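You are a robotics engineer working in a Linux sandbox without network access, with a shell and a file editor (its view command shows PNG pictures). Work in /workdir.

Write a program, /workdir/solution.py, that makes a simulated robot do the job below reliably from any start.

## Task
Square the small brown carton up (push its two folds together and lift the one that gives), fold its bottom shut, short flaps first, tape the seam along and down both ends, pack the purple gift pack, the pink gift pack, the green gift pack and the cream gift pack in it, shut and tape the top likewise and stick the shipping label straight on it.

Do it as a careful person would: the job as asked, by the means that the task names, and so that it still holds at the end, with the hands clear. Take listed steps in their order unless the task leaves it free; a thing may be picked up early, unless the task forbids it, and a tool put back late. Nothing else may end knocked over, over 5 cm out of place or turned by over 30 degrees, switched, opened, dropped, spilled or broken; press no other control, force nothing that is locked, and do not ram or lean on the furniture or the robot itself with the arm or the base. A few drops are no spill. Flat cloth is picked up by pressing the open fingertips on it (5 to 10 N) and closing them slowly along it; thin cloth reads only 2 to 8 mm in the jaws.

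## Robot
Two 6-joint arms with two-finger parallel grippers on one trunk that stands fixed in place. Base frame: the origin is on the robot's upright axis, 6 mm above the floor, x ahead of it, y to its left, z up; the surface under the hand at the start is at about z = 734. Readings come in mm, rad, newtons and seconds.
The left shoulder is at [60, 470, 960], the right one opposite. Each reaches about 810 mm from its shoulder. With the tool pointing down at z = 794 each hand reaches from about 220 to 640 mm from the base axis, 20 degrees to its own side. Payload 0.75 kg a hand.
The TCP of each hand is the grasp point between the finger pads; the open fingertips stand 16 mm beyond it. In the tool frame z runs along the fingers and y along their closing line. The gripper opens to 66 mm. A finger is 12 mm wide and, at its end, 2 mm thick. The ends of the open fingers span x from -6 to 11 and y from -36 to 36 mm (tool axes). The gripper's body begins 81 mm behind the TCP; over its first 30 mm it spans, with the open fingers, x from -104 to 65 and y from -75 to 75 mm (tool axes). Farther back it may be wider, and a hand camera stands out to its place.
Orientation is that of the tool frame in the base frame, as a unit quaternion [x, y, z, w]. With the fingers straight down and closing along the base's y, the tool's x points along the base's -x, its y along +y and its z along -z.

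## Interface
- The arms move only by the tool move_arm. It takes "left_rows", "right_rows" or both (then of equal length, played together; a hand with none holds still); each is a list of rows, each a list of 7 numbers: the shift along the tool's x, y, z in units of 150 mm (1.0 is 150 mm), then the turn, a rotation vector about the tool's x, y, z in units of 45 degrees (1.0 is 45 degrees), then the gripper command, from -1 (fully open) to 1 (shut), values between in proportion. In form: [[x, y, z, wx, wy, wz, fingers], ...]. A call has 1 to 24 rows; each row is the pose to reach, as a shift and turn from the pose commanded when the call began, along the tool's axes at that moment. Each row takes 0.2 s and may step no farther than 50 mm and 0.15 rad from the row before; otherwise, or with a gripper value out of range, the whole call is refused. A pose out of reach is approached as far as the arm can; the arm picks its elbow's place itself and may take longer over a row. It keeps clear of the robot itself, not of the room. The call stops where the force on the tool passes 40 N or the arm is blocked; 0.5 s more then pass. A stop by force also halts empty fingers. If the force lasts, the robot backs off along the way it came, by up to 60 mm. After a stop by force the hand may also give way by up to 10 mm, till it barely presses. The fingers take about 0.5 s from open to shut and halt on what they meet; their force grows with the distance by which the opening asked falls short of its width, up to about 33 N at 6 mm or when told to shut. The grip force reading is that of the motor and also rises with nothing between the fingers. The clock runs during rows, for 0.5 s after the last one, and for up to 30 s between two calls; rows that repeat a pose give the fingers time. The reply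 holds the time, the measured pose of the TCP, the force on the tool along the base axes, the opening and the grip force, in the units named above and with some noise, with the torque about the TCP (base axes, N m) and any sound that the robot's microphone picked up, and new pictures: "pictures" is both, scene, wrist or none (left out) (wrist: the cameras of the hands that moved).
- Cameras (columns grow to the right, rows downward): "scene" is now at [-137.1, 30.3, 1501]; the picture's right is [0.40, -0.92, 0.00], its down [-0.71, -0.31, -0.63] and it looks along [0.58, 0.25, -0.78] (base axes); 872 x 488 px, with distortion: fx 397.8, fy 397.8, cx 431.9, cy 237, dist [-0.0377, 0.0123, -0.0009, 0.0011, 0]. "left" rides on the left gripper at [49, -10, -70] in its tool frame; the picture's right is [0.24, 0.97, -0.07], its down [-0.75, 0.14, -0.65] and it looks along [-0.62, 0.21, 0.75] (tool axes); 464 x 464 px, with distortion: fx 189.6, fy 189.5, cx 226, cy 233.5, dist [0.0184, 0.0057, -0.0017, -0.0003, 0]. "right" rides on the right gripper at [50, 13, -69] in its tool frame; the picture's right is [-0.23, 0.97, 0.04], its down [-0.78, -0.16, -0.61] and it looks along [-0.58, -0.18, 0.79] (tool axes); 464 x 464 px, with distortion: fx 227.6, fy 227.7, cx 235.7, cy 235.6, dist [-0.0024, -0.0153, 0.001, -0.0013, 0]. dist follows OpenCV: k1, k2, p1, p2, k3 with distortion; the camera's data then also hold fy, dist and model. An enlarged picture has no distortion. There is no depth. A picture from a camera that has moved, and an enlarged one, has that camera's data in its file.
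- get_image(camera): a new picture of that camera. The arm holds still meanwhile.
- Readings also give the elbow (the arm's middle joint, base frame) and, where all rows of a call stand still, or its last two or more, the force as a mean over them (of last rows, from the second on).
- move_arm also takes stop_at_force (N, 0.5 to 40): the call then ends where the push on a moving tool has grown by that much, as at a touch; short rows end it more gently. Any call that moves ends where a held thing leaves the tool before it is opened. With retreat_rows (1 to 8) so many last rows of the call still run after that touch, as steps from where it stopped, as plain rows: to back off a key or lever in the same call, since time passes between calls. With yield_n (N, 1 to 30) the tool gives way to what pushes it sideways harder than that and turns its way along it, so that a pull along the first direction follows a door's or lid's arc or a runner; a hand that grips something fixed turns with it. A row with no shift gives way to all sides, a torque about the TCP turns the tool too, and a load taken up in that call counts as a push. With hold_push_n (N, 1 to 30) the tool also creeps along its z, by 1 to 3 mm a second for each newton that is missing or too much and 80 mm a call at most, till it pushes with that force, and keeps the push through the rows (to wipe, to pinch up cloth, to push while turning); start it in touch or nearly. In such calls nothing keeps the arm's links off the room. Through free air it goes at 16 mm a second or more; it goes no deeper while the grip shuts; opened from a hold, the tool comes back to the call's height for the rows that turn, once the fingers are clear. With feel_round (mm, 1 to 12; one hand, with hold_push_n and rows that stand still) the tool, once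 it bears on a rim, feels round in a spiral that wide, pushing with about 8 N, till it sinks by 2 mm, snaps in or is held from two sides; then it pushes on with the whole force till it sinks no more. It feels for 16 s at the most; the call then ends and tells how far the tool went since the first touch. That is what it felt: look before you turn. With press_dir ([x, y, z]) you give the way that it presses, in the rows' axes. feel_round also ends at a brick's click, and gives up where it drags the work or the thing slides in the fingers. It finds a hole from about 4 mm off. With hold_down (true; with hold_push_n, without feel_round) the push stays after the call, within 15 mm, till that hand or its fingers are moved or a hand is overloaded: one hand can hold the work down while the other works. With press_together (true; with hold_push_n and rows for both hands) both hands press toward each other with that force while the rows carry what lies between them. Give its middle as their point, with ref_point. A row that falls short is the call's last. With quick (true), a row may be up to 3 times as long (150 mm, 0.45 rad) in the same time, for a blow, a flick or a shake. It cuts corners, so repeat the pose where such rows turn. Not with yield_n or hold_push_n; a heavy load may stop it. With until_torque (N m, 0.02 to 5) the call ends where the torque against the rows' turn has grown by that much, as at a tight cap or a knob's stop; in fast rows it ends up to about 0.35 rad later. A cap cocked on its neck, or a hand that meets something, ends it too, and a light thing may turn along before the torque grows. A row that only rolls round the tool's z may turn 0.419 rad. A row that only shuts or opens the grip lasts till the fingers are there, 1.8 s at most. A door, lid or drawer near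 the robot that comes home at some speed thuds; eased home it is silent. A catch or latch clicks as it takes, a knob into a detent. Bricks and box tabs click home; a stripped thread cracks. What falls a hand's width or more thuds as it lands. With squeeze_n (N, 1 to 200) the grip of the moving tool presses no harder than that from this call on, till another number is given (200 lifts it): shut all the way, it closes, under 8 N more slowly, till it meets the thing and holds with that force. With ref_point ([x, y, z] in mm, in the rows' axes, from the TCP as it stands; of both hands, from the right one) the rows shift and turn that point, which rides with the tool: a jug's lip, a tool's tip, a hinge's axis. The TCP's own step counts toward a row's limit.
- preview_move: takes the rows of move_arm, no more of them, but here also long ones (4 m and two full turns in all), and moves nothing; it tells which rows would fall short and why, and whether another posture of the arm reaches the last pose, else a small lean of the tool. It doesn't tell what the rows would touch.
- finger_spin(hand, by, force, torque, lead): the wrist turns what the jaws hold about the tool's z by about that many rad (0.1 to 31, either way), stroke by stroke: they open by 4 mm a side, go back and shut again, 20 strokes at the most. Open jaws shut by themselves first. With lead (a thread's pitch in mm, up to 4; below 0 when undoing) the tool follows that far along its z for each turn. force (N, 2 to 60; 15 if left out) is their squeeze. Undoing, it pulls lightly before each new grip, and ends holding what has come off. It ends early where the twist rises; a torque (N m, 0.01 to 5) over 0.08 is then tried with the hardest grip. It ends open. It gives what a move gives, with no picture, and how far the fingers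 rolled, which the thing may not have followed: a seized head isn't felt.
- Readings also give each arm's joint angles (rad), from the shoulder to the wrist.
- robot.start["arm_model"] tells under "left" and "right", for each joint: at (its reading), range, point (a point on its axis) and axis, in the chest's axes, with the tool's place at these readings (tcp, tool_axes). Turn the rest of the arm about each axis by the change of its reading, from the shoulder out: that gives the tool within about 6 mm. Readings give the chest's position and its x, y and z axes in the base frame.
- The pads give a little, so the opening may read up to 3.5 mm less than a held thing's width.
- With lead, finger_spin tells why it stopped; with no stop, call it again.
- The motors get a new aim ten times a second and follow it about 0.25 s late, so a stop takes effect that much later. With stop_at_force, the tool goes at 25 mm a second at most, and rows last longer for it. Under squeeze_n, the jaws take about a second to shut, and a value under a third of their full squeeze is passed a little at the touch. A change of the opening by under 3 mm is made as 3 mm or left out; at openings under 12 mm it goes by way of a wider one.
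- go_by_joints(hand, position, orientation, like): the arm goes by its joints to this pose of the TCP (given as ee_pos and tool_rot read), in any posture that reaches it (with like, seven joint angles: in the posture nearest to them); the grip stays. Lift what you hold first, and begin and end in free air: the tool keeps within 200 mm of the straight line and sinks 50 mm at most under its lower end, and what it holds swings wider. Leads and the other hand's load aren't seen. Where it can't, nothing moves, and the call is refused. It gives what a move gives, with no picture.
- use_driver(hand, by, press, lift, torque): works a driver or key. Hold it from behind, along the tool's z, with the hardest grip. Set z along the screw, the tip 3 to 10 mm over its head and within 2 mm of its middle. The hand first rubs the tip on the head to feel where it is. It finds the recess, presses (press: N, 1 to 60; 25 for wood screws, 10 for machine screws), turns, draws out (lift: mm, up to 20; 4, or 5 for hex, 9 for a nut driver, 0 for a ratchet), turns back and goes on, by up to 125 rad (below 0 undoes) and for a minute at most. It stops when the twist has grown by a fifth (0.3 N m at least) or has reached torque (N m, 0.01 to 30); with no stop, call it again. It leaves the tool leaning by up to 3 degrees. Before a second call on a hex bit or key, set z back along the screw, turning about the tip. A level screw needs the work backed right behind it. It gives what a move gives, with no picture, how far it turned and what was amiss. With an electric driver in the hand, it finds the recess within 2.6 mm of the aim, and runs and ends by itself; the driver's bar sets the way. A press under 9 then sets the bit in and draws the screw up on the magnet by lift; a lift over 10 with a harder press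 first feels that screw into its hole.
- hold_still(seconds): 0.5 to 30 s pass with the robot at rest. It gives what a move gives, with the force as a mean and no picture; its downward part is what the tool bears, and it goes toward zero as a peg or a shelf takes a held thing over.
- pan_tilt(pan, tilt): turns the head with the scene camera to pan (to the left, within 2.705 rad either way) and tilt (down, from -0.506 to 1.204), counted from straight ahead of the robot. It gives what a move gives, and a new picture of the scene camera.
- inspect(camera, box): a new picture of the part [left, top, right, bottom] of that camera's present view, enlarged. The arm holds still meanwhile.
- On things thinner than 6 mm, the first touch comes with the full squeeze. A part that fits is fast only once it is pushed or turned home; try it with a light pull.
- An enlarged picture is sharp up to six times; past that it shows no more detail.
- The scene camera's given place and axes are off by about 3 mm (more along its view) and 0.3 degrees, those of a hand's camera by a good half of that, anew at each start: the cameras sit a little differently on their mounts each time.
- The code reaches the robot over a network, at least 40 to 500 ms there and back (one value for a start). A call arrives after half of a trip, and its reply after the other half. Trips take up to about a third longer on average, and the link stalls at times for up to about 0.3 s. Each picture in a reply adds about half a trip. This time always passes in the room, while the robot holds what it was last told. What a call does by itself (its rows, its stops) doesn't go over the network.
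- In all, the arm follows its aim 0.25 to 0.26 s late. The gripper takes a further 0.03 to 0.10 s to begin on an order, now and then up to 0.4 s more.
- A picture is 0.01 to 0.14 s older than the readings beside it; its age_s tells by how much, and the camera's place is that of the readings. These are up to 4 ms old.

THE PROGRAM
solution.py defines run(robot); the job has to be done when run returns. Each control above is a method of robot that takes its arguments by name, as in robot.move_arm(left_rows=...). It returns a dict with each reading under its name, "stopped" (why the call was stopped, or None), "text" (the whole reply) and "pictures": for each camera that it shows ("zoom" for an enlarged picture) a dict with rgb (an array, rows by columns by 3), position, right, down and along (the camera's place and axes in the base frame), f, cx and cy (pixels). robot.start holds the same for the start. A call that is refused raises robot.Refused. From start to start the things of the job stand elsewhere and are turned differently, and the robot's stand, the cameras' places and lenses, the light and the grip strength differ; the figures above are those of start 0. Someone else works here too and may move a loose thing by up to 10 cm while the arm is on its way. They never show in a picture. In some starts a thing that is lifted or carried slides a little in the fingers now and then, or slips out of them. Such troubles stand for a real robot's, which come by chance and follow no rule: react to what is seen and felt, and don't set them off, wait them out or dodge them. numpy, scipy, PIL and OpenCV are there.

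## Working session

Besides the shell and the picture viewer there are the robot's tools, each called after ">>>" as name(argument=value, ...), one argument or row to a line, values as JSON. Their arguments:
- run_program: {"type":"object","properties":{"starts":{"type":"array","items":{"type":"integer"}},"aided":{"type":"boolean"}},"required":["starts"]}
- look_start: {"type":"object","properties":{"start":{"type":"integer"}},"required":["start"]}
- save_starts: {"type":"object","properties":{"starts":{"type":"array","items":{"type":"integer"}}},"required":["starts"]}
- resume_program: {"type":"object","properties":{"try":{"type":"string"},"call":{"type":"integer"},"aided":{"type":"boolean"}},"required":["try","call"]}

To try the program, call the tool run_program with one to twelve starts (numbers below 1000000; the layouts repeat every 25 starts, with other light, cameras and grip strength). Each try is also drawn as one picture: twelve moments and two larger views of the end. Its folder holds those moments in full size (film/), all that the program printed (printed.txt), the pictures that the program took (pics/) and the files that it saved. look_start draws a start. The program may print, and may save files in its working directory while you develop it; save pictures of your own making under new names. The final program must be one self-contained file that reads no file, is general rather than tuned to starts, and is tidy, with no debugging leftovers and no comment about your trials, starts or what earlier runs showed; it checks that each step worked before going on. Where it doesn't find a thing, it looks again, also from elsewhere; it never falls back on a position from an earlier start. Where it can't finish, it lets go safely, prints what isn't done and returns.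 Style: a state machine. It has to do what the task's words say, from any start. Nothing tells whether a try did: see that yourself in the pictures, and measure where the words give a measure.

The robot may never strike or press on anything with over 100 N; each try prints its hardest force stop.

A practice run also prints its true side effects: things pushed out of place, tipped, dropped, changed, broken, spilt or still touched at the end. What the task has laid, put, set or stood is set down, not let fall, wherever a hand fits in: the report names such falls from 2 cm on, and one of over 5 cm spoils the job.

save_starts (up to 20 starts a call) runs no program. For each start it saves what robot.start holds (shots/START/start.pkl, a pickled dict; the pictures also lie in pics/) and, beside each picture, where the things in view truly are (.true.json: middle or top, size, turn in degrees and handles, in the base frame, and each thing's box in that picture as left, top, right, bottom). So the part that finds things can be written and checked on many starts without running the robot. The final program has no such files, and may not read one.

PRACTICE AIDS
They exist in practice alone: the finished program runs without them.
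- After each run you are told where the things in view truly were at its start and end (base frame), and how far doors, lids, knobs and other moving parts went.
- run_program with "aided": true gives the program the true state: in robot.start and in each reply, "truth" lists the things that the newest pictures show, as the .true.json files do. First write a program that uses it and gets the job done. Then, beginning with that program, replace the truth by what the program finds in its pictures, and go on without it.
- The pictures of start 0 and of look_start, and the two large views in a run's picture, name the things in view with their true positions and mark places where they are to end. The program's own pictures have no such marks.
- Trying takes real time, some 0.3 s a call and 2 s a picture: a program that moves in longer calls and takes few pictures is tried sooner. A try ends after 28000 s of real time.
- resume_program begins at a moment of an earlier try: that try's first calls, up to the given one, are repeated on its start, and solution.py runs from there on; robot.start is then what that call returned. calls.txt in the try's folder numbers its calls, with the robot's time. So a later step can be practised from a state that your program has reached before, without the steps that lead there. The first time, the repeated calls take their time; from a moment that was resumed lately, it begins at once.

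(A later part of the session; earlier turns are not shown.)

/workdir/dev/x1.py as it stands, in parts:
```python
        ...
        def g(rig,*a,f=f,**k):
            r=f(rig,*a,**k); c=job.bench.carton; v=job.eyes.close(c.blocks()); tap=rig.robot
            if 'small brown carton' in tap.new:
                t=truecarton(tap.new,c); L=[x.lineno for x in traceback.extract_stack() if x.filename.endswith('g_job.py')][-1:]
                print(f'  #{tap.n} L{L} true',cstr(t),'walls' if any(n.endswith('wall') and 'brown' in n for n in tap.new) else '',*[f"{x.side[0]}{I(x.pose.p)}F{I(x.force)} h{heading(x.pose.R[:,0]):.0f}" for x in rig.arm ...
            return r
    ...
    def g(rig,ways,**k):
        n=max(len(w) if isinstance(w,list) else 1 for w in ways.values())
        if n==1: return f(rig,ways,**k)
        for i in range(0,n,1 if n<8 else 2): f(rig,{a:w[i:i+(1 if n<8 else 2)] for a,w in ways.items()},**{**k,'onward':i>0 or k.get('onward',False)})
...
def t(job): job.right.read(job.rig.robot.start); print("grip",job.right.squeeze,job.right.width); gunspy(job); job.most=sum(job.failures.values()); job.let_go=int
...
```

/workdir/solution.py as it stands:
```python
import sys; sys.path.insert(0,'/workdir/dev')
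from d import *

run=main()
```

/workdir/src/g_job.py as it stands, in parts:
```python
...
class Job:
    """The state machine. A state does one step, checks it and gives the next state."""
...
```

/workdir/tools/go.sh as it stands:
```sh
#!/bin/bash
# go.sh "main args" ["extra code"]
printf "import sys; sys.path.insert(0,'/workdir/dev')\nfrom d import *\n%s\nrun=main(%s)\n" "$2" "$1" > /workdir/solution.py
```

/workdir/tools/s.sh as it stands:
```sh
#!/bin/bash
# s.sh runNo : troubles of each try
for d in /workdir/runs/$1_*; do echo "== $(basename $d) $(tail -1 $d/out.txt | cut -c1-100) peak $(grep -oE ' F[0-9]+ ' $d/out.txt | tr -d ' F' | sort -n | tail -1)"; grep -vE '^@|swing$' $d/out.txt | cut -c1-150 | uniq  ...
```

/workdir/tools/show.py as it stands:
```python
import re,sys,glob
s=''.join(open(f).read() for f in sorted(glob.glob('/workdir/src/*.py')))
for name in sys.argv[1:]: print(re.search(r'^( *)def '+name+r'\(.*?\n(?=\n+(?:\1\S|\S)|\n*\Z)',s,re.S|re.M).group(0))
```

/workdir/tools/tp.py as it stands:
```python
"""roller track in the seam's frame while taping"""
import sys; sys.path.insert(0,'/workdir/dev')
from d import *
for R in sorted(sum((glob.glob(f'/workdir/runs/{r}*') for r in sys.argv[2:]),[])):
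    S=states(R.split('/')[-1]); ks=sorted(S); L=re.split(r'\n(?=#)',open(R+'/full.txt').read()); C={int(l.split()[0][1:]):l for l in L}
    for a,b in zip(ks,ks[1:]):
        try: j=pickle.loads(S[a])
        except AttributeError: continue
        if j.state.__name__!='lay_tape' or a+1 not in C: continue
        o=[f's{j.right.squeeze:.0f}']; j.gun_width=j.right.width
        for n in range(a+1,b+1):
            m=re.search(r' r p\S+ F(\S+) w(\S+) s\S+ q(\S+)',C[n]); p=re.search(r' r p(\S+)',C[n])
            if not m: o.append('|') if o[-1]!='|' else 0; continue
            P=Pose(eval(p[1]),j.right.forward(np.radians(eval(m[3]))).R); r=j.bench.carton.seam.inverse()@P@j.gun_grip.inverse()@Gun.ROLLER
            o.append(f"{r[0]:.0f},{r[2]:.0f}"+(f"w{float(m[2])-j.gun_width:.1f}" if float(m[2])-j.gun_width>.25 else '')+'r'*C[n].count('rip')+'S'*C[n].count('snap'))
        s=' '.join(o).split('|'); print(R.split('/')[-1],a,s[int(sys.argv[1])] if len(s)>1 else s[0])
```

>>> run_program(
  starts=[32,27,25,26,34,35,36],
  aided=true,
)

```text
start 32: the program ran to its end; ended at 1265 s after 591 calls; force stops 0; side effects: none; picture: runs/116_start32/film.png
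truly, at the start (base frame, mm): small brown carton middle [364.0, 170.0, 742.0], turned -86.0 degrees; purple gift pack middle [247.0, 386.0, 759.0], turned -74.0 degrees; small brown carton inside top [319.0, 167.0, 829.0], turned -86.0 degrees; pink gift pack middle [539.0, 482.0, 759.0], turned 85.0 degrees; green gift pack middle [560.0, 296.0, 759.0], turned -101.0 degrees; cream gift pack middle [409.0, 393.0, 759.0], turned -30.0 degrees; shipping label middle [624.0, -118.0, 816.0], turned -86.0 degrees; small brown carton back bottom flap middle [282.0, -6.0, 752.0], turned to 0.0 degrees (shut 90.0, open 0.0); small brown carton back wall middle [375.0, 0.0, 752.0], turned to 178.0 degrees (shut 90.0, open 0.0); small brown carton front bottom flap middle [270.0, 163.0, 742.0], turned to 0.0 degrees (shut 90.0, open 0.0); small brown carton back top flap middle [469.0, 7.0, 752.0], turned to 0.0 degrees (shut 90.0, open 0.0); small brown carton left bottom flap middle [272.0, 198.0, 749.0], turned to 0.0 degrees (shut 90.0, open 0.0); small brown carton left wall middle [361.0, 205.0, 749.0], turned to 2.0 degrees (shut 90.0, open 0.0); small brown carton front top flap middle [457.0, 176.0, 742.0], turned to 0.0 degrees (shut 90.0, open 0.0); small brown carton left top flap middle [451.0, 211.0, 749.0], turned to 0.0 degrees (shut 90.0, open 0.0); pink ribbon reel middle [642.0, 483.0, 751.0], turned -82.0 degrees
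truly, at the end (base frame, mm): small brown carton middle [297.0, -30.0, 877.0], turned -5.0 degrees; purple gift pack middle [247.0, 386.0, 759.0], turned -74.0 degrees; small brown carton inside top [305.0, 56.0, 921.0], turned -5.0 degrees; pink gift pack middle [539.0, 482.0, 759.0], turned 85.0 degrees; green gift pack middle [560.0, 296.0, 759.0], turned -101.0 degrees; cream gift pack middle [409.0, 393.0, 759.0], turned -30.0 degrees; shipping label middle [624.0, -118.0, 816.0], turned -86.0 degrees; small brown carton back wall middle [319.0, 142.0, 877.0], turned to 92.3 degrees (shut 90.0, open 0.0); red tape gun middle [437.0, -276.0, 769.0], turned 29.0 degrees; small brown carton back bottom flap middle [315.0, 99.0, 927.0], turned to 90.3 degrees (shut 90.0, open 0.0); white liner pad middle [516.0, -587.0, 753.0], turned -80.0 degrees; small brown carton left bottom flap middle [229.0, 61.0, 921.0], turned to 93.1 degrees (shut 90.0, open 0.0); small brown carton back top flap middle [319.0, 142.0, 783.0], turned to 0.1 degrees (shut 90.0, open 0.0)
truly, parts that move: small brown carton back bottom flap turns from 90 (shut) to 0 (open) degrees: 0 at the start, -0.3 to 90.3 on the way, 90.3 at the end; small brown carton back wall turns from 90 (shut) to 0 (open) degrees: 178 at the start, 47.3 to 178 on the way, 92.3 at the end; small brown carton front bottom flap turns from 90 (shut) to 0 (open) degrees: 0 at the start, -0.2 to 90.4 on the way, 90.3 at the end; small brown carton back top flap turns from 90 (shut) to 0 (open) degrees: 0 at the start, -0.3 to 1.4 on the way, 0.1 at the end; small brown carton left bottom flap turns from 90 (shut) to 0 (open) degrees: 0 at the start, -0.1 to 163.9 on the way, 93.1 at the end; small brown carton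 left wall turns from 90 (shut) to 0 (open) degrees: 2 at the start, 2 to 132.7 on the way, 87.7 at the end; small brown carton front top flap turns from 90 (shut) to 0 (open) degrees: 0 at the start, 0 to 2.5 on the way, 0.3 at the end; small brown carton left top flap turns from 90 (shut) to 0 (open) degrees: 0 at the start, 0 to 0.1 on the way, 0 at the end

start 27: the program ran to its end; ended at 1017 s after 528 calls; force stops 0; side effects: none; picture: runs/116_start27/film.png
truly, at the start (base frame, mm): small brown carton middle [434.0, 166.0, 733.0], turned -103.0 degrees; purple gift pack middle [564.0, 496.0, 749.0], turned -74.0 degrees; small brown carton inside top [391.0, 176.0, 819.0], turned -103.0 degrees; pink gift pack middle [241.0, 331.0, 749.0], turned 102.0 degrees; green gift pack middle [319.0, 455.0, 749.0], turned 98.0 degrees; cream gift pack middle [480.0, 399.0, 749.0], turned 46.0 degrees; shipping label middle [634.0, -121.0, 806.0], turned -81.0 degrees; small brown carton back bottom flap middle [306.0, 21.0, 743.0], turned to 0.0 degrees (shut 90.0, open 0.0); small brown carton back wall middle [397.0, 0.0, 743.0], turned to 178.0 degrees (shut 90.0, open 0.0); small brown carton front bottom flap middle [343.0, 186.0, 733.0], turned to 0.0 degrees (shut 90.0, open 0.0); small brown carton back top flap middle [489.0, -20.0, 743.0], turned to 0.0 degrees (shut 90.0, open 0.0); small brown carton left bottom flap middle [354.0, 220.0, 740.0], turned to 0.0 degrees (shut 90.0, open 0.0); small brown carton left wall middle [442.0, 200.0, 740.0], turned to 2.0 degrees (shut 90.0, open 0.0); small brown carton front top flap middle [526.0, 146.0, 733.0], turned to 0.0 degrees (shut 90.0, open 0.0); small brown carton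 left top flap middle [530.0, 181.0, 740.0], turned to 0.0 degrees (shut 90.0, open 0.0); red tape gun middle [402.0, -305.0, 760.0], turned 57.0 degrees
truly, at the end (base frame, mm): small brown carton middle [397.0, -1.0, 783.0], turned -174.0 degrees; purple gift pack middle [325.0, 88.0, 756.0], turned -87.0 degrees; small brown carton inside top [388.0, 85.0, 739.0], turned -174.0 degrees; pink gift pack middle [392.0, 89.0, 752.0], turned 97.0 degrees; green gift pack middle [315.0, 79.0, 791.0], turned 96.0 degrees; cream gift pack middle [379.0, 97.0, 787.0], turned 95.0 degrees; shipping label middle [389.0, 47.0, 836.0], turned -85.0 degrees; red tape gun middle [406.0, -300.0, 760.0], turned 57.0 degrees; white liner pad middle [500.0, -565.0, 744.0], turned -82.0 degrees; small brown carton back wall middle [378.0, 172.0, 783.0], turned to 90.2 degrees (shut 90.0, open 0.0); small brown carton back top flap middle [383.0, 129.0, 834.0], turned to 90.2 degrees (shut 90.0, open 0.0)
truly, parts that move: small brown carton back bottom flap turns from 90 (shut) to 0 (open) degrees: 0 at the start, 0 to 90.2 on the way, 90 at the end; small brown carton back wall turns from 90 (shut) to 0 (open) degrees: 178 at the start, 45.3 to 178 on the way, 90.2 at the end; small brown carton front bottom flap turns from 90 (shut) to 0 (open) degrees: 0 at the start, 0 to 90.4 on the way, 90 at the end; small brown carton back top flap turns from 90 (shut) to 0 (open) degrees: 0 at the start, -36 to 90.3 on the way, 90.2 at the end; small brown carton left bottom flap turns from 90 (shut) to 0 (open) degrees: 0 at the start, -1.4 to 164.1 on the way, 89.7 at the end; small brown carton left wall turns from 90 (shut) to 0 (open) degrees: 2 at the start, 2 to 134.7 on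 the way, 89.8 at the end; small brown carton front top flap turns from 90 (shut) to 0 (open) degrees: 0 at the start, -36.8 to 90.3 on the way, 90.2 at the end; small brown carton left top flap turns from 90 (shut) to 0 (open) degrees: 0 at the start, 0 to 160.1 on the way, 89.9 at the end

start 25: the program ran to its end; ended at 1012 s after 531 calls; force stops 0; side effects: none; picture: runs/116_start25/film.png
truly, at the start (base frame, mm): small brown carton middle [398.0, 157.0, 735.0], turned -92.0 degrees; purple gift pack middle [483.0, 373.0, 751.0], turned -100.0 degrees; small brown carton inside top [354.0, 158.0, 822.0], turned -92.0 degrees; pink gift pack middle [607.0, 362.0, 751.0], turned -56.0 degrees; green gift pack middle [389.0, 376.0, 751.0], turned 70.0 degrees; cream gift pack middle [292.0, 419.0, 751.0], turned 89.0 degrees; shipping label middle [625.0, -158.0, 809.0], turned -92.0 degrees; small brown carton back bottom flap middle [297.0, -9.0, 745.0], turned to 0.0 degrees (shut 90.0, open 0.0); small brown carton back wall middle [391.0, -13.0, 745.0], turned to 178.0 degrees (shut 90.0, open 0.0); small brown carton front bottom flap middle [305.0, 161.0, 735.0], turned to 0.0 degrees (shut 90.0, open 0.0); small brown carton left bottom flap middle [310.0, 195.0, 742.0], turned to 0.0 degrees (shut 90.0, open 0.0); small brown carton left wall middle [400.0, 192.0, 742.0], turned to 2.0 degrees (shut 90.0, open 0.0); small brown carton back top flap middle [485.0, -17.0, 745.0], turned to 0.0 degrees (shut 90.0, open 0.0); small brown carton front top flap middle [492.0, 153.0, 735.0], turned to 0.0 degrees (shut 90.0, open 0.0); small brown carton left top flap middle [490.0, 188.0, 742.0], turned to 0.0 degrees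 (shut 90.0, open 0.0); red tape gun middle [396.0, -294.0, 763.0], turned 60.0 degrees
truly, at the end (base frame, mm): small brown carton middle [392.0, 4.0, 786.0], turned -175.0 degrees; purple gift pack middle [325.0, 84.0, 758.0], turned -85.0 degrees; green gift pack middle [315.0, 84.0, 792.0], turned 95.0 degrees; cream gift pack middle [379.0, 89.0, 788.0], turned 96.0 degrees; shipping label middle [385.0, 52.0, 839.0], turned -85.0 degrees; red tape gun middle [397.0, -293.0, 763.0], turned 60.0 degrees; white liner pad middle [466.0, -612.0, 748.0], turned -86.0 degrees; small brown carton back wall middle [376.0, 177.0, 786.0], turned to 90.4 degrees (shut 90.0, open 0.0); small brown carton back top flap middle [380.0, 134.0, 837.0], turned to 90.1 degrees (shut 90.0, open 0.0)
truly, parts that move: small brown carton back bottom flap turns from 90 (shut) to 0 (open) degrees: 0 at the start, 0 to 90.3 on the way, 90 at the end; small brown carton back wall turns from 90 (shut) to 0 (open) degrees: 178 at the start, 45 to 178 on the way, 90.4 at the end; small brown carton front bottom flap turns from 90 (shut) to 0 (open) degrees: 0 at the start, 0 to 90.4 on the way, 90 at the end; small brown carton left bottom flap turns from 90 (shut) to 0 (open) degrees: 0 at the start, -1.6 to 163.7 on the way, 89.7 at the end; small brown carton left wall turns from 90 (shut) to 0 (open) degrees: 2 at the start, 2 to 135 on the way, 89.6 at the end; small brown carton back top flap turns from 90 (shut) to 0 (open) degrees: 0 at the start, -40.1 to 90.2 on the way, 90.1 at the end; small brown carton front top flap turns from 90 (shut) to 0 (open) degrees: 0 at the start, -40.4 to 90.3 on the way, 90.1 at the end; small brown carton left top flap turns from 90 (shut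) to 0 (open) degrees: 0 at the start, 0 to 161.3 on the way, 89.9 at the end

start 26: the program ran to its end; ended at 1161 s after 586 calls; force stops 0; side effects: none; picture: runs/116_start26/film.png
truly, at the start (base frame, mm): small brown carton middle [378.0, 60.0, 737.0], turned -99.0 degrees; purple gift pack middle [364.0, 347.0, 752.0], turned -127.0 degrees; small brown carton inside top [334.0, 67.0, 824.0], turned -99.0 degrees; pink gift pack middle [479.0, 327.0, 752.0], turned -82.0 degrees; green gift pack middle [597.0, 325.0, 752.0], turned -115.0 degrees; cream gift pack middle [710.0, 328.0, 752.0], turned -96.0 degrees; shipping label middle [672.0, -264.0, 811.0], turned -93.0 degrees; small brown carton back wall middle [352.0, -108.0, 747.0], turned to 178.0 degrees (shut 90.0, open 0.0); small brown carton back bottom flap middle [260.0, -94.0, 747.0], turned to 0.0 degrees (shut 90.0, open 0.0); small brown carton left wall middle [383.0, 95.0, 744.0], turned to 2.0 degrees (shut 90.0, open 0.0); small brown carton back top flap middle [445.0, -122.0, 747.0], turned to 0.0 degrees (shut 90.0, open 0.0); small brown carton front bottom flap middle [285.0, 74.0, 737.0], turned to 0.0 degrees (shut 90.0, open 0.0); small brown carton left bottom flap middle [294.0, 108.0, 744.0], turned to 0.0 degrees (shut 90.0, open 0.0); small brown carton front top flap middle [471.0, 46.0, 737.0], turned to 0.0 degrees (shut 90.0, open 0.0); small brown carton left top flap middle [472.0, 81.0, 744.0], turned to 0.0 degrees (shut 90.0, open 0.0)
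truly, at the end (base frame, mm): small brown carton middle [396.0, 4.0, 788.0], turned -175.0 degrees; purple gift pack middle [327.0, 94.0, 759.0], turned -86.0 degrees; small brown carton inside top [388.0, 90.0, 743.0], turned -175.0 degrees; pink gift pack middle [390.0, 103.0, 755.0], turned -86.0 degrees; green gift pack middle [315.0, 95.0, 791.0], turned -87.0 degrees; cream gift pack middle [381.0, 101.0, 788.0], turned -87.0 degrees; shipping label middle [389.0, 50.0, 841.0], turned -86.0 degrees; red tape gun middle [453.0, -441.0, 765.0], turned 3.0 degrees; small brown carton back wall middle [382.0, 177.0, 788.0], turned to 89.8 degrees (shut 90.0, open 0.0); small brown carton back top flap middle [385.0, 134.0, 839.0], turned to 90.2 degrees (shut 90.0, open 0.0)
truly, parts that move: small brown carton back wall turns from 90 (shut) to 0 (open) degrees: 178 at the start, 45.6 to 178 on the way, 89.8 at the end; small brown carton back bottom flap turns from 90 (shut) to 0 (open) degrees: 0 at the start, 0 to 90.3 on the way, 90 at the end; small brown carton left wall turns from 90 (shut) to 0 (open) degrees: 2 at the start, 2 to 134.4 on the way, 90.2 at the end; small brown carton back top flap turns from 90 (shut) to 0 (open) degrees: 0 at the start, -44.5 to 90.3 on the way, 90.2 at the end; small brown carton front bottom flap turns from 90 (shut) to 0 (open) degrees: 0 at the start, -0.3 to 90.4 on the way, 90 at the end; small brown carton left bottom flap turns from 90 (shut) to 0 (open) degrees: 0 at the start, -2 to 163.6 on the way, 89.7 at the end; small brown carton front top flap turns from 90 (shut) to 0 (open) degrees: 0 at the start, -44.7 to 90.3 on the way, 90.2 at the end; small brown carton left top flap turns from 90 (shut) to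 0 (open) degrees: 0 at the start, 0 to 159 on the way, 89.9 at the end

start 34: the program ran to its end; ended at 945 s after 451 calls; force stops 0; side effects: order carton left top is still touched; order carton front bottom is still touched; picture: runs/116_start34/film.png
truly, at the start (base frame, mm): small brown carton middle [338.0, 129.0, 751.0], turned -91.0 degrees; purple gift pack middle [581.0, 420.0, 769.0], turned -73.0 degrees; small brown carton inside top [294.0, 130.0, 838.0], turned -91.0 degrees; pink gift pack middle [377.0, 424.0, 769.0], turned -78.0 degrees; green gift pack middle [467.0, 422.0, 769.0], turned -95.0 degrees; cream gift pack middle [271.0, 407.0, 769.0], turned 70.0 degrees; shipping label middle [648.0, -127.0, 825.0], turned -83.0 degrees; small brown carton back wall middle [335.0, -41.0, 761.0], turned to 178.0 degrees (shut 90.0, open 0.0); small brown carton back bottom flap middle [241.0, -39.0, 761.0], turned to 0.0 degrees (shut 90.0, open 0.0); small brown carton front bottom flap middle [244.0, 131.0, 751.0], turned to 0.0 degrees (shut 90.0, open 0.0); small brown carton left bottom flap middle [249.0, 166.0, 758.0], turned to 0.0 degrees (shut 90.0, open 0.0); small brown carton left wall middle [339.0, 164.0, 758.0], turned to 2.0 degrees (shut 90.0, open 0.0); small brown carton back top flap middle [429.0, -43.0, 761.0], turned to 0.0 degrees (shut 90.0, open 0.0); small brown carton front top flap middle [432.0, 127.0, 751.0], turned to 0.0 degrees (shut 90.0, open 0.0); small brown carton left top flap middle [429.0, 162.0, 758.0], turned to 0.0 degrees (shut 90.0, open 0.0); red tape gun middle [435.0, -340.0, 779.0], turned 10.0 degrees
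truly, at the end (base frame, mm): small brown carton middle [288.0, -81.0, 886.0], turned -21.0 degrees; purple gift pack middle [581.0, 420.0, 769.0], turned -73.0 degrees; small brown carton inside top [318.0, 0.0, 931.0], turned -21.0 degrees; pink gift pack middle [377.0, 424.0, 769.0], turned -78.0 degrees; green gift pack middle [467.0, 422.0, 769.0], turned -95.0 degrees; cream gift pack middle [271.0, 407.0, 769.0], turned 70.0 degrees; shipping label middle [648.0, -127.0, 825.0], turned -83.0 degrees; small brown carton right bottom flap middle [394.0, -27.0, 933.0], turned to 90.5 degrees (shut 90.0, open 0.0); small brown carton front bottom flap middle [303.0, -41.0, 937.0], turned to 90.3 degrees (shut 90.0, open 0.0); small brown carton back bottom flap middle [338.0, 40.0, 937.0], turned to 90.1 degrees (shut 90.0, open 0.0); small brown carton right wall middle [434.0, -43.0, 886.0], turned to 88.5 degrees (shut 90.0, open 0.0); small brown carton back wall middle [353.0, 80.0, 886.0], turned to 91.5 degrees (shut 90.0, open 0.0); small brown carton left bottom flap middle [246.0, 26.0, 930.0], turned to 93.8 degrees (shut 90.0, open 0.0); small brown carton front top flap middle [288.0, -81.0, 792.0], turned to 0.3 degrees (shut 90.0, open 0.0); small brown carton left wall middle [206.0, 43.0, 886.0], turned to 88.5 degrees (shut 90.0, open 0.0); small brown carton back top flap middle [353.0, 79.0, 792.0], turned to 1.2 degrees (shut 90.0, open 0.0)
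truly, parts that move: small brown carton back wall turns from 90 (shut) to 0 (open) degrees: 178 at the start, 46.2 to 178 on the way, 91.5 at the end; small brown carton back bottom flap turns from 90 (shut) to 0 (open) degrees: 0 at the start, 0 to 90.3 on the way, 90.1 at the end; small brown carton front bottom flap turns from 90 (shut) to 0 (open) degrees: 0 at the start, -0.1 to 90.4 on the way, 90.3 at the end; small brown carton left bottom flap turns from 90 (shut) to 0 (open) degrees: 0 at the start, -1.7 to 164.1 on the way, 93.8 at the end; small brown carton left wall turns from 90 (shut) to 0 (open) degrees: 2 at the start, 2 to 133.8 on the way, 88.5 at the end; small brown carton back top flap turns from 90 (shut) to 0 (open) degrees: 0 at the start, -0.4 to 2 on the way, 1.2 at the end; small brown carton front top flap turns from 90 (shut) to 0 (open) degrees: 0 at the start, -0.1 to 2.6 on the way, 0.3 at the end; small brown carton left top flap turns from 90 (shut) to 0 (open) degrees: 0 at the start, 0 to 0.1 on the way, 0.1 at the end

start 35: the program ran to its end; ended at 1277 s after 604 calls; force stops 0; side effects: none; picture: runs/116_start35/film.png
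truly, at the start (base frame, mm): small brown carton middle [459.0, 102.0, 746.0], turned -90.0 degrees; purple gift pack middle [666.0, 204.0, 762.0], turned -91.0 degrees; small brown carton inside top [415.0, 101.0, 833.0], turned -90.0 degrees; pink gift pack middle [570.0, 388.0, 762.0], turned -126.0 degrees; green gift pack middle [426.0, 408.0, 762.0], turned -95.0 degrees; cream gift pack middle [287.0, 374.0, 762.0], turned -97.0 degrees; shipping label middle [648.0, -204.0, 819.0], turned -91.0 degrees; small brown carton back bottom flap middle [367.0, -69.0, 756.0], turned to 0.0 degrees (shut 90.0, open 0.0); small brown carton front bottom flap middle [366.0, 101.0, 746.0], turned to 0.0 degrees (shut 90.0, open 0.0); small brown carton back wall middle [461.0, -68.0, 756.0], turned to 178.0 degrees (shut 90.0, open 0.0); small brown carton left bottom flap middle [369.0, 136.0, 753.0], turned to 0.0 degrees (shut 90.0, open 0.0); small brown carton left wall middle [459.0, 137.0, 753.0], turned to 2.0 degrees (shut 90.0, open 0.0); small brown carton back top flap middle [555.0, -67.0, 756.0], turned to 0.0 degrees (shut 90.0, open 0.0); small brown carton front top flap middle [553.0, 102.0, 746.0], turned to 0.0 degrees (shut 90.0, open 0.0); small brown carton left top flap middle [549.0, 137.0, 753.0], turned to 0.0 degrees (shut 90.0, open 0.0); red tape gun middle [430.0, -260.0, 773.0], turned -1.0 degrees
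truly, at the end (base frame, mm): small brown carton middle [408.0, -131.0, 881.0], turned -15.0 degrees; purple gift pack middle [666.0, 204.0, 762.0], turned -91.0 degrees; small brown carton inside top [430.0, -47.0, 925.0], turned -15.0 degrees; pink gift pack middle [570.0, 388.0, 762.0], turned -126.0 degrees; green gift pack middle [426.0, 408.0, 762.0], turned -95.0 degrees; cream gift pack middle [287.0, 374.0, 762.0], turned -97.0 degrees; shipping label middle [648.0, -204.0, 819.0], turned -91.0 degrees; red tape gun middle [434.0, -264.0, 773.0], turned -3.0 degrees; white liner pad middle [475.0, -635.0, 758.0], turned -88.0 degrees; small brown carton front bottom flap middle [419.0, -89.0, 931.0], turned to 90.2 degrees (shut 90.0, open 0.0)
truly, parts that move: small brown carton back bottom flap turns from 90 (shut) to 0 (open) degrees: 0 at the start, 0 to 90.3 on the way, 90.3 at the end; small brown carton front bottom flap turns from 90 (shut) to 0 (open) degrees: 0 at the start, 0 to 90.4 on the way, 90.2 at the end; small brown carton back wall turns from 90 (shut) to 0 (open) degrees: 178 at the start, 45.6 to 178 on the way, 91.3 at the end; small brown carton left bottom flap turns from 90 (shut) to 0 (open) degrees: 0 at the start, -1.2 to 163.3 on the way, 92.8 at the end; small brown carton left wall turns from 90 (shut) to 0 (open) degrees: 2 at the start, 2 to 134.4 on the way, 88.7 at the end; small brown carton back top flap turns from 90 (shut) to 0 (open) degrees: 0 at the start, -1.2 to 1.9 on the way, -0 at the end; small brown carton front top flap turns from 90 (shut) to 0 (open) degrees: 0 at the start, -0.7 to 3 on the way, 0.9 at the end; small brown carton left top flap turns from 90 (shut) to 0 (open) degrees: 0 at the start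, 0 to 0.1 on the way, 0 at the end

start 36: the program ran to its end; ended at 1280 s after 620 calls; force stops 1, the hardest at 44 N; side effects: none; picture: runs/116_start36/film.png
truly, at the start (base frame, mm): small brown carton middle [387.0, 170.0, 746.0], turned -61.0 degrees; purple gift pack middle [467.0, 467.0, 763.0], turned 86.0 degrees; small brown carton inside top [347.0, 149.0, 833.0], turned -61.0 degrees; pink gift pack middle [399.0, 444.0, 763.0], turned -90.0 degrees; green gift pack middle [555.0, 512.0, 763.0], turned -95.0 degrees; cream gift pack middle [280.0, 416.0, 763.0], turned -89.0 degrees; shipping label middle [622.0, -161.0, 820.0], turned -95.0 degrees; small brown carton back bottom flap middle [386.0, -24.0, 756.0], turned to 0.0 degrees (shut 90.0, open 0.0); small brown carton front bottom flap middle [304.0, 125.0, 746.0], turned to 0.0 degrees (shut 90.0, open 0.0); small brown carton left bottom flap middle [291.0, 158.0, 753.0], turned to 0.0 degrees (shut 90.0, open 0.0); small brown carton back wall middle [468.0, 21.0, 756.0], turned to 178.0 degrees (shut 90.0, open 0.0); small brown carton left wall middle [370.0, 201.0, 753.0], turned to 2.0 degrees (shut 90.0, open 0.0); small brown carton back top flap middle [550.0, 66.0, 756.0], turned to 0.0 degrees (shut 90.0, open 0.0); small brown carton front top flap middle [469.0, 215.0, 746.0], turned to 0.0 degrees (shut 90.0, open 0.0); small brown carton left top flap middle [449.0, 244.0, 753.0], turned to 0.0 degrees (shut 90.0, open 0.0); red tape gun middle [392.0, -271.0, 774.0], turned -13.0 degrees
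truly, at the end (base frame, mm): small brown carton middle [288.0, -64.0, 881.0], turned -20.0 degrees; purple gift pack middle [467.0, 467.0, 763.0], turned 86.0 degrees; small brown carton inside top [318.0, 17.0, 926.0], turned -20.0 degrees; pink gift pack middle [399.0, 444.0, 763.0], turned -90.0 degrees; green gift pack middle [555.0, 512.0, 763.0], turned -95.0 degrees; cream gift pack middle [280.0, 416.0, 763.0], turned -89.0 degrees; shipping label middle [622.0, -161.0, 820.0], turned -95.0 degrees; red tape gun middle [405.0, -276.0, 774.0], turned -14.0 degrees; white liner pad middle [480.0, -590.0, 757.0], turned -85.0 degrees; small brown carton back wall middle [352.0, 98.0, 881.0], turned to 91.6 degrees (shut 90.0, open 0.0); grey tray blank fourth wall middle [428.0, -735.0, 753.0], turned to 24.5 degrees (shut 90.0, open 0.0); small brown carton back bottom flap middle [337.0, 57.0, 932.0], turned to 90.3 degrees (shut 90.0, open 0.0)
truly, parts that move: small brown carton back bottom flap turns from 90 (shut) to 0 (open) degrees: 0 at the start, 0 to 90.3 on the way, 90.3 at the end; small brown carton front bottom flap turns from 90 (shut) to 0 (open) degrees: 0 at the start, 0 to 90.4 on the way, 90.2 at the end; small brown carton left bottom flap turns from 90 (shut) to 0 (open) degrees: 0 at the start, -1.1 to 164.3 on the way, 92 at the end; small brown carton back wall turns from 90 (shut) to 0 (open) degrees: 178 at the start, 46.6 to 178 on the way, 91.6 at the end; small brown carton left wall turns from 90 (shut) to 0 (open) degrees: 2 at the start, 2 to 133.4 on the way, 88.4 at the end; small brown carton back top flap turns from 90 (shut) to 0 (open) degrees: 0 at the start, -1.5 to 0.9 on the way, 0.2 at the end; small brown carton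 front top flap turns from 90 (shut) to 0 (open) degrees: 0 at the start, 0 to 3.3 on the way, 0.2 at the end; small brown carton left top flap turns from 90 (shut) to 0 (open) degrees: 0 at the start, 0 to 0.8 on the way, 0.8 at the end
```

```bash
cd /workdir && tools/s.sh 116 7 | cut -c1-120; for k in 0 1; do python3 tools/tp.py $k 116 | awk 's[$1]++<1' | cut -c1-170; done
cat >> dev/x1.py <<'E'
def each(job):
    """true gun pose after every single step"""
    t(job); g=Job.roll
    def roll(j,*st,onward=True,**k): return ''.join(g(j,s,onward=onward or i>0,**k) for i,s in enumerate(st))
    Job.roll=roll
E
grep -h 'lay_tape F' runs/116_start34/out.txt | head -1
```

```text
== 116_start25 @531 END [] peak 31
== 116_start26 @586 END [] peak 29
      1 check_tape: no tape holds the long flaps down
== 116_start27 @528 END [] peak 34
== 116_start32 @591 END ['shut and tape its bottom'] peak 25
      2 check_tape: tape covers 58% of the seam, 67% and 100% of the ends
      1    #359 L556 !! right hand out of reach: row 2 (row 2: the arm can't take that pose from this posture; short by 
      1 lay_tape: right hand out of reach, approached as far as the arm can: row 2 (row 2: the arm can't take that pose 
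      2 check_tape: tape covers 76% of the seam, 100% and 100% of the ends
      1 check_tape: tape covers 78% of the seam, 100% and 100% of the ends
== 116_start34 @451 END ['shut and tape its bottom'] peak 26
      1 check_tape: tape covers 49% of the seam, 100% and 100% of the ends
      1    #286 L556 !! right hand out of reach: row 23 (row 23: the arm can't take that pose from this posture; short b
      1 lay_tape: right hand out of reach, approached as far as the arm can: row 23 (row 23: the arm can't take that pos
      1 take_gun: the carton has been moved
      2 check_tape: tape covers 58% of the seam, 100% and 100% of the ends
      1    #418 L526 !! stopped in row 11 (right hand): the held thing left the tool
      1 take_gun: stopped in row 11 (right hand): the held thing left the tool
== 116_start35 @603 END ['shut and tape its bottom'] peak 26
      2 check_tape: tape covers 78% of the seam, 100% and 100% of the ends
      1    #385 L556 !! right hand out of reach: row 21 (row 21: the arm can't take that pose from this posture; short b
      1 lay_tape: right hand out of reach, approached as far as the arm can: row 21 (row 21: the arm can't take that pos
      2 check_tape: tape covers 87% of the seam, 100% and 100% of the ends
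      1    #588 L556 !! right hand out of reach: row 21 (row 21: the arm can't take that pose from this posture; short b
      1 lay_tape: right hand out of reach, approached as far as the arm can: row 21 (row 21: the arm can't take that pos
      1 take_gun: the carton has been moved
== 116_start36 @619 END ['shut and tape its bottom'] peak 25
      1    #91 L102 !! stopped in row 7 (right hand): the force on the tool passed its limit at 44 N 
      1 place_carton: stopped in row 7 (right hand): the force on the tool passed its limit at 44 N (the readings are fr
      1 take_gun: the tape gun sits askew in the hand
      1 check_tape: tape covers 40% of the seam, 67% and 100% of the ends
      2 check_tape: tape covers 67% of the seam, 67% and 100% of the ends
      2 check_tape: tape covers 69% of the seam, 67% and 100% of the ends
116_start25 220 s33 156,-61 120,-62w0.7 118,-15w0.7rr 88,3w0.7r 40,1w1.0rrr 
116_start26 195 s27 155,-60 101,-59w3.2 97,-17w3.4rr 94,-18w3.6r 35,-13w4.0 
116_start27 220 s32 152,-61 112,-59w1.9 114,-13w1.9rr 84,2w1.2r 38,1w1.4rrr 
116_start32 194 s25 155,-60 91,-59w3.4 90,-17w3.4rr 89,-19w3.7r 31,-17w4.4rr 
116_start34 193 s21 154,-58 76,-51w5.0 77,-16w5.0rr 81,-24w4.7r 31,-18w4.2 
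116_start35 220 s24 152,-60 92,-53w3.6 90,-16w3.6rr 92,-15w3.6r 33,-13w4.1rr 
116_start36 271 s23 153,-59 86,-54w3.9 84,-17w4.1rr 82,-19w4.1r 32,-16w4.1rr 
116_start25 220  -59,-2w1.2rrr -108,-2w1.2rrr -150,-9r -122,1w1.2r -119,-36w1.4rr -116,-45w1.4 -116,-46w1.4S -167,17w1.4 -107,63w1.2 -101,65w1.2
116_start26 195  -61,-12w3.8S -113,-12w3.6 -154,-5 -110,22w4.0r -107,-11w4.4rr -99,-23w4.4S -154,37w3.8 -105,70w1.1 -101,72w1.1
116_start27 220  -57,-0w1.4rr -112,-4w1.4rrr -153,-10r -118,7w2.6r -115,-31w2.6r -112,-41w2.6S -166,21w2.9 -107,63w1.2 -101,64w1.2
116_start32 194  -59,-16w4.0rrr -115,-14w3.4 -152,-4w0.3S -105,26w5.1r -103,-7w5.4r -95,-21w5.4S -151,36w4.0 -109,65w0.6 -107,68w0.6
116_start34 193  -63,-17w3.7rrr -114,-15w2.9 -154,-16w0.3S -97,33w5.8r -96,-1w5.8rr -86,-16w5.8 -84,-21w5.8S -140,43w5.0 -111,62w1.6 -101,64w1.6
116_start35 220  -61,-12w3.6rrr -114,-14w3.4r -155,-8S -102,28w3.9r -100,-7w3.9rr -91,-17w3.9 -91,-24w3.9S -147,40w3.9 -109,69w1.8 -103,70w1.5
116_start36 271  -62,-13w3.6rr -117,-15w3.2S -153,-9 -102,29w5.5r -101,-4w5.7r -92,-18w5.7S -147,38w3.9 -108,65w0.6 -102,66w0.6
@193 lay_tape F17 0s
```

```bash
cd /workdir && tools/go.sh "resume=('116_start34',193),until='put_gun_back',hook=each" "from x1 import *"
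```

```text
(no output)
```

>>> resume_program(
  try="116_start34",
  call=193,
  aided=true,
)

```text
start 34: the program ran to its end; ended at 411 s after 54 calls; force stops 0; side effects: order carton back bottom is still touched; order gun is still touched; picture: runs/117_start34/film.png
truly, at the start (base frame, mm): small brown carton middle [338.0, 129.0, 751.0], turned -91.0 degrees; purple gift pack middle [581.0, 420.0, 769.0], turned -73.0 degrees; small brown carton inside top [294.0, 130.0, 838.0], turned -91.0 degrees; pink gift pack middle [377.0, 424.0, 769.0], turned -78.0 degrees; green gift pack middle [467.0, 422.0, 769.0], turned -95.0 degrees; cream gift pack middle [271.0, 407.0, 769.0], turned 70.0 degrees; shipping label middle [648.0, -127.0, 825.0], turned -83.0 degrees; small brown carton back wall middle [335.0, -41.0, 761.0], turned to 178.0 degrees (shut 90.0, open 0.0); small brown carton back bottom flap middle [241.0, -39.0, 761.0], turned to 0.0 degrees (shut 90.0, open 0.0); small brown carton front bottom flap middle [244.0, 131.0, 751.0], turned to 0.0 degrees (shut 90.0, open 0.0); small brown carton left bottom flap middle [249.0, 166.0, 758.0], turned to 0.0 degrees (shut 90.0, open 0.0); small brown carton left wall middle [339.0, 164.0, 758.0], turned to 2.0 degrees (shut 90.0, open 0.0); small brown carton back top flap middle [429.0, -43.0, 761.0], turned to 0.0 degrees (shut 90.0, open 0.0); small brown carton front top flap middle [432.0, 127.0, 751.0], turned to 0.0 degrees (shut 90.0, open 0.0); small brown carton left top flap middle [429.0, 162.0, 758.0], turned to 0.0 degrees (shut 90.0, open 0.0); red tape gun middle [435.0, -340.0, 779.0], turned 10.0 degrees
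truly, at the end (base frame, mm): small brown carton middle [365.0, -113.0, 886.0], turned -24.0 degrees; purple gift pack middle [581.0, 420.0, 769.0], turned -73.0 degrees; small brown carton inside top [401.0, -33.0, 931.0], turned -24.0 degrees; pink gift pack middle [377.0, 424.0, 769.0], turned -78.0 degrees; green gift pack middle [467.0, 422.0, 769.0], turned -95.0 degrees; cream gift pack middle [271.0, 407.0, 769.0], turned 70.0 degrees; shipping label middle [648.0, -127.0, 825.0], turned -83.0 degrees; small brown carton back bottom flap middle [422.0, 5.0, 937.0], turned to 89.9 degrees (shut 90.0, open 0.0); small brown carton back wall middle [440.0, 44.0, 886.0], turned to 91.5 degrees (shut 90.0, open 0.0); red tape gun middle [224.0, -176.0, 1132.0], turned -12.0 degrees; small brown carton right bottom flap middle [475.0, -66.0, 933.0], turned to 90.4 degrees (shut 90.0, open 0.0); small brown carton left bottom flap middle [330.0, -3.0, 930.0], turned to 94.0 degrees (shut 90.0, open 0.0); small brown carton front bottom flap middle [383.0, -73.0, 937.0], turned to 90.3 degrees (shut 90.0, open 0.0); small brown carton left wall middle [291.0, 16.0, 886.0], turned to 88.5 degrees (shut 90.0, open 0.0); small brown carton right wall middle [514.0, -84.0, 886.0], turned to 88.5 degrees (shut 90.0, open 0.0); small brown carton back top flap middle [440.0, 44.0, 792.0], turned to 0.2 degrees (shut 90.0, open 0.0)
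truly, parts that move: small brown carton back wall turns from 90 (shut) to 0 (open) degrees: 178 at the start, 46.2 to 178 on the way, 91.5 at the end; small brown carton back bottom flap turns from 90 (shut) to 0 (open) degrees: 0 at the start, 0 to 89.9 on the way, 89.9 at the end; small brown carton front bottom flap turns from 90 (shut) to 0 (open) degrees: 0 at the start, -0.1 to 90.4 on the way, 90.3 at the end; small brown carton left bottom flap turns from 90 (shut) to 0 (open) degrees: 0 at the start, -1.7 to 164.1 on the way, 94 at the end; small brown carton left wall turns from 90 (shut) to 0 (open) degrees: 2 at the start, 2 to 133.8 on the way, 88.5 at the end; small brown carton back top flap turns from 90 (shut) to 0 (open) degrees: 0 at the start, -0.4 to 0.9 on the way, 0.2 at the end; small brown carton front top flap turns from 90 (shut) to 0 (open) degrees: 0 at the start, 0 to 2.7 on the way, 2.2 at the end; small brown carton left top flap turns from 90 (shut) to 0 (open) degrees: 0 at the start, 0 to 0.1 on the way, 0.1 at the end
```

```bash
cd /workdir && R=$(ls -d runs/* | tail -1); echo $R; cut -c1-170 $R/out.txt
```

```text
runs/117_start34
grip 20.5 21.8
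  #195 [162,-60,6,86] me [161,-61,1] sl86 ax[0,0] true [159,-61,4] sl86 ax[3,-2] w21.8 F[-5,-5,-5]  c [3,-7,0]
  #197 [160,0,-34,85] me [157,-1,-37] sl86 ax[0,0] true [157,0,-32] sl85 ax[1,-2] w21.8 F[-5,-7,-4]  c [3,-7,0]
  #199 [158,0,-60,82] me [156,2,-59] sl83 ax[0,0] true [155,1,-55] sl82 ax[4,-2] w21.8 F[1,1,-2]  c [3,-7,0]
  #201 [124,3,-58,81] me [133,0,-62] sl80 ax[-1,0] true [135,0,-58] sl78 ax[2,-2] w21.8 F[9,6,-7]  c [3,-7,0]
  #203 [120,4,-56,81,19] me [80,-1,-53] sl96 ax[-1,0] true [136,-5,-59] sl78 ax[5,-1] w26.5 F[2,-3,-5]  c [2,-6,0]
  #205 [120,2,-32,78,19] me [79,-3,-34] sl94 ax[-1,1] true [136,-7,-40] sl76 ax[2,-1] w26.5 F[6,0,-9] r c [2,-6,0]
  #207 [120,1,-10,70,19] me [78,-3,-17] sl87 ax[-1,1] true [136,-9,-14] sl68 ax[3,0] w26.5 F[10,7,-6] r c [2,-6,0]
  #209 [118,0,4,65,19] me [72,-2,-1] sl82 ax[-1,0] true [129,-6,6] sl64 ax[3,-1] w26.5 F[8,7,-3] r c [2,-6,0]
  #211 [108,-3,0,59,14] me [75,-4,-12] sl72 ax[0,0] true [131,-9,5] sl53 ax[3,0] w26.5 F[7,7,-3]  c [2,-6,0]
  #213 [98,-6,-11,46,8] me [85,-8,-26] sl53 ax[-1,0] true [131,-10,5] sl36 ax[3,0] w26.3 F[5,4,-1]  c [2,-6,0]
  #215 [50,-6,-11,45,8] me [31,-3,-18] sl52 ax[0,-1] true [75,-3,11] sl36 ax[4,-1] w26.0 F[2,7,-3]  c [2,-6,0]
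  #223 [-40,-6,-9,45,8] me [-60,-4,-18] sl52 ax[0,-1] true [-15,-4,11] sl37 ax[4,-2] w25.7 F[1,-4,0] rS c [2,-6,0]
  #225 [-100,-4,-7,39,7] me [-115,-2,-17] sl46 ax[0,-1] true [-78,0,12] sl33 ax[5,-1] w24.7 F[3,-6,0]  c [2,-6,0]
  #227 [-120,0,-6,37,5] me [-130,1,-17] sl42 ax[0,-1] true [-97,1,12] sl30 ax[4,0] w24.4 F[4,-6,-1]  c [2,-6,0]
  #229 [-138,0,-6,34] me [-137,-1,-8] sl34 ax[0,0] true [-115,1,10] sl27 ax[3,-1] w23.1 F[4,-7,-2]  c [2,-6,0]
  #231 [-150,0,-4,32] me [-153,-2,-14] sl34 ax[-1,0] true [-151,-5,-18] sl36 ax[1,0] w22.1 F[4,-5,-2]  c [2,-6,0]
  #233 [-128,0,-14,33] me [-137,1,-17] sl35 ax[0,0] true [-137,-4,-24] sl39 ax[2,0] w22.6 F[-5,7,-7]  c [2,-6,0]
  #235 [-122,0,-13,35,-22] me [-98,1,35] sl17 ax[1,0] true [-136,3,-20] sl38 ax[-2,-2] w28.3 F[-8,5,-6] rr c [11,-9,0]
  #237 [-122,0,-54,35,-22] me [-98,1,-3] sl17 ax[1,0] true [-137,5,-58] sl38 ax[-2,-3] w28.3 F[-6,1,1] rr c [11,-9,0]
  #239 [-122,0,-56,45,-19] me [-88,1,-17] sl28 ax[0,0] true [-137,2,-64] sl49 ax[-3,-2] w28.3 F[-5,6,-6] S c [11,-9,0]
  #241 [-160,0,-50,48,-17] me [-122,-1,-16] sl33 ax[0,0] true [-165,2,-55] sl51 ax[-2,-1] w27.3 F[2,-5,-4]  c [11,-9,0]
  #243 [-178,0,10,48,-17] me [-141,-2,41] sl33 ax[0,0] true [-183,2,2] sl51 ax[-2,-1] w27.0 F[-1,0,-10]  c [11,-9,0]
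  #245 [-185,-30,45,60] me [-190,-30,48] sl61 ax[0,0] true [-227,-26,31] sl73 ax[-1,-1] w25.0 F[-4,8,-4]  c [11,-9,0]
  #247 [-100,-200,60,75] me [-102,-200,63] sl76 ax[0,0] true [-136,-197,46] sl82 ax[1,-2] w23.4 F[-2,6,-1]  c [11,-9,0]
@193 lay_tape F16 2s
@247 END ['shut and tape its bottom']
```

```bash
cd /workdir; for r in 108 109 110 111; do echo "== $r $(ls -d runs/${r}_*)"; grep -v '^@' runs/${r}_*/out.txt | sed -E 's/ ax\[[^]]*\]//g' | cut -c1-140; done; python3 tools/show.py Gun | head -30
```

```text
== 108 runs/108_start32
  #194 (158, 0, -60, 91) me [158,3,-62] sl91 true [158,6,-60] sl91 w0.0 F[1,1,-2]  c [-2,1,0]
  #196 (112, 0, -57, 91) me [125,-3,-60] sl89 true [137,2,-61] sl86 w0.6 F[10,6,-6]  c [-2,1,0]
  #198 (112, 0, -30, 91) me [125,-3,-37] sl89 true [135,-1,-38] sl86 w0.6 F[5,1,-8]  c [-2,1,0]
  #200 (150, 0, -57, 91) me [147,1,-59] sl92 true [147,6,-58] sl92 w0.0 F[0,1,-1]  c [-2,1,0]
  #202 (100, 0, -57, 91) me [116,-3,-60] sl89 true [136,1,-63] sl83 w1.3 F[10,7,-6]  c [-2,1,0]
  #204 (100, 0, -30, 91) me [115,-3,-37] sl89 true [134,3,-40] sl83 w1.3 F[4,0,-9]  c [-2,1,0]
  #206 (150, 0, -57, 91) me [149,0,-58] sl92 true [151,3,-61] sl91 w0.0 F[1,1,-2]  c [-2,1,0]
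  #208 (92, 0, -57, 91) me [108,-4,-60] sl89 true [135,1,-66] sl81 w1.7 F[10,7,-6]  c [-2,1,0]
  #210 (92, 0, -30, 91) me [108,-4,-37] sl89 true [136,2,-43] sl80 w1.7 F[5,1,-9]  c [-2,1,0]
  #212 (150, 0, -57, 91) me [148,0,-59] sl91 true [149,4,-64] sl91 w0.0 F[0,2,-1]  c [-2,1,0]
  #214 (84, 0, -57, 91) me [102,-3,-61] sl89 true [136,2,-71] sl79 w2.3 F[10,7,-7]  c [-2,1,0]
  #216 (84, 0, -30, 91) me [101,-5,-36] sl88 true [135,2,-45] sl78 w2.3 F[6,1,-10] r c [-2,1,0]
== 109 runs/109_start32
grip 24.1
  #194 (158, 0, -58, 86) me [156,3,-57] sl87 true [156,7,-55] sl87 w0.0 F[1,0,-1]  c [-2,1,0]
  #196 (120, 0, -55, 85, 15) me [90,-4,-55] sl97 true [135,-2,-64] sl83 w3.7 F[4,0,-6]  c [-2,1,0]
8.900821664011545
  #198 (120, 0, -8, 85, 15) me [90,-3,3] sl98 true [136,-1,-7] sl83 w3.7 F[5,0,-9] r c [-2,1,0]
  #200 (120, 0, 2, 72, 12) me [88,0,12] sl83 true [123,5,11] sl73 w2.7 F[7,7,-2] r c [-2,1,0]
  #202 (118, 0, -2, 52, 10) me [88,5,16] sl61 true [88,11,12] sl62 w0.0 F[1,6,6] rr c [-2,1,0]
  #204 (108, 0, -8, 45, 8) me [89,8,13] sl51 true [93,12,11] sl51 w0.0 F[-1,1,7]  c [-2,1,0]
  #206 (43, 0, -8, 45, 8) me [28,6,7] sl51 true [43,11,12] sl47 w0.6 F[3,6,1] r c [-2,1,0]
  #214 (0, 0, -8, 45, 8) me [-13,7,5] sl51 true [5,13,11] sl45 w1.0 F[2,5,2] rr c [-2,2,0]
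  #216 (-40, 0, -8, 45, 8) me [-57,5,3] sl52 true [-37,10,11] sl46 w1.3 F[2,-3,1] rr c [-2,2,0]
  #218 (-112, 0, -8, 38, 6) me [-122,3,0] sl43 true [-103,9,11] sl37 w1.3 F[3,-5,2] rrr c [-2,2,0]
  #220 (-135, 0, -9, 34, 0) me [-134,0,3] sl34 true [-120,7,10] sl31 w0.6 F[4,-5,0] r c [-2,2,0]
  #222 (-150, 0, -8, 32, 0) me [-153,0,-6] sl34 true [-150,2,-11] sl36 w0.0 F[4,-6,-3]  c [-2,2,0]
  #224 (-126, 0, -10, 34, 0) me [-137,0,-8] sl36 true [-137,3,-14] sl38 w0.0 F[-6,8,-7]  c [-2,2,0]
  #226 (-122, 0, -10, 38, -18) me [-103,1,30] sl24 true [-136,3,-17] sl43 w5.1 F[-10,6,-7] r c [-2,2,0]
  #228 (-122, 0, -35, 38, -18) me [-101,0,8] sl24 true [-135,2,-40] sl43 w5.1 F[-6,1,-1] r c [-2,2,0]
  #230 (-122, 0, -58, 38, -18) me [-101,1,-14] sl24 true [-135,2,-62] sl43 w5.1 F[-6,2,1] r c [-2,2,0]
  #232 (-124, 0, -60, 46, -16) me [-96,1,-22] sl32 true [-138,2,-65] sl51 w5.4 F[-6,7,-7] S c [-2,2,0]
  #234 (-126, 0, -60, 54, -14) me [-100,2,-27] sl42 true [-148,0,-62] sl61 w5.1 F[-6,6,-4]  c [-2,2,0]
  #236 (-126, 0, -60, 60, -12) me [-105,3,-32] sl50 true [-156,1,-59] sl68 w5.1 F[-6,6,-2]  c [-1,2,0]
  #238 (-178, 0, 10, 45) me [-181,0,14] sl46 true [-212,1,-12] sl59 w3.0 F[-1,2,-9]  c [-1,2,0]
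  #241 (-100, -200, 60, 75) me [-102,-201,68] sl76 true [-113,-198,56] sl80 w0.6 F[-2,5,-1]  c [-1,2,0]
   #242 swing
   #252 swing
== 110 runs/110_start29
grip 33.4 21.8
== 111 runs/111_start29
grip 33.1 21.8
  #473 (158, 0, -58, 86) me [156,0,-61] sl87 true [151,10,-51] sl87 w21.8 F[1,1,-1]  c [1,-3,-3]
  #475 (120, 0, -52, 85, np.float64(7.0)) me [119,-5,-52] sl89 true [135,8,-47] sl83 w22.7 F[8,5,-8] r c [1,-3,-3]
  #477 (120, 0, 0, 85, np.float64(7.0)) me [100,0,8] sl92 true [94,13,15] sl92 w21.8 F[-1,0,-8] rr c [1,-3,-3]
  #481 (50, 0, -10, 45, 8) me [36,7,2] sl51 true [42,12,12] sl48 w22.1 F[2,5,2] rrrrr c [1,-3,-3]
  #491 (-150, 0, 0, 32) me [-154,-1,-1] sl34 true [-152,-2,5] sl34 w21.8 F[4,-6,-3] rrrrrrr c [1,-3,-3]
  #493 (-122, 0, -7, 35, np.float64(-10.0)) me [-103,-1,15] sl26 true [-103,-2,19] sl27 w21.8 F[-4,6,-8]  c [1,-3,-3]
  #495 (-122, 0, -54, 35, np.float64(-10.0)) me [-99,3,-7] sl22 true [-91,0,12] sl17 w22.4 F[2,-3,6] r c [1,-3,-3]
  #497 (-122, 0, -56, 45, np.float64(-7.0)) me [-101,9,-11] sl35 true [-85,0,12] sl28 w23.0 F[-3,5,2]  c [1,-3,-3]
  #499 (-122, 0, -56, 52, np.float64(-7.0)) me [-99,9,-11] sl42 true [-80,0,12] sl34 w23.0 F[-2,5,3] r c [1,-3,-3]
  #501 (-122, 0, -56, 59, np.float64(-7.0)) me [-97,11,-10] sl49 true [-75,0,12] sl41 w23.4 F[-4,3,4]  c [1,-3,-3]
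  #503 (-178, 0, 10, 48, np.float64(-5.0)) me [-169,-1,18] sl45 true [-178,-11,17] sl48 w22.4 F[0,0,-10] r c [1,-3,-3]
  #506 (-100, -200, 60, 75) me [-103,-200,63] sl76 true [-109,-210,63] sl79 w22.1 F[-2,6,-6] S c [1,-3,-3]
   #516 swing
check_tape: tape covers 100% of the seam, 0% and 100% of the endsTraceback (most recent call last):
  File "/workdir/tools/show.py", line 3, in <module>
    for name in sys.argv[1:]: print(re.search(r'^( *)def '+name+r'\(.*?\n(?=\n+(?:\1\S|\S)|\n*\Z)',s,re.S|re.M).group(0))
                                    ^^^^^^^^^^^^^^^^^^^^^^^^^^^^^^^^^^^^^^^^^^^^^^^^^^^^^^^^^^^^^^^^^^^^^^^^^^^^^^^^^
AttributeError: 'NoneType' object has no attribute 'group'
```

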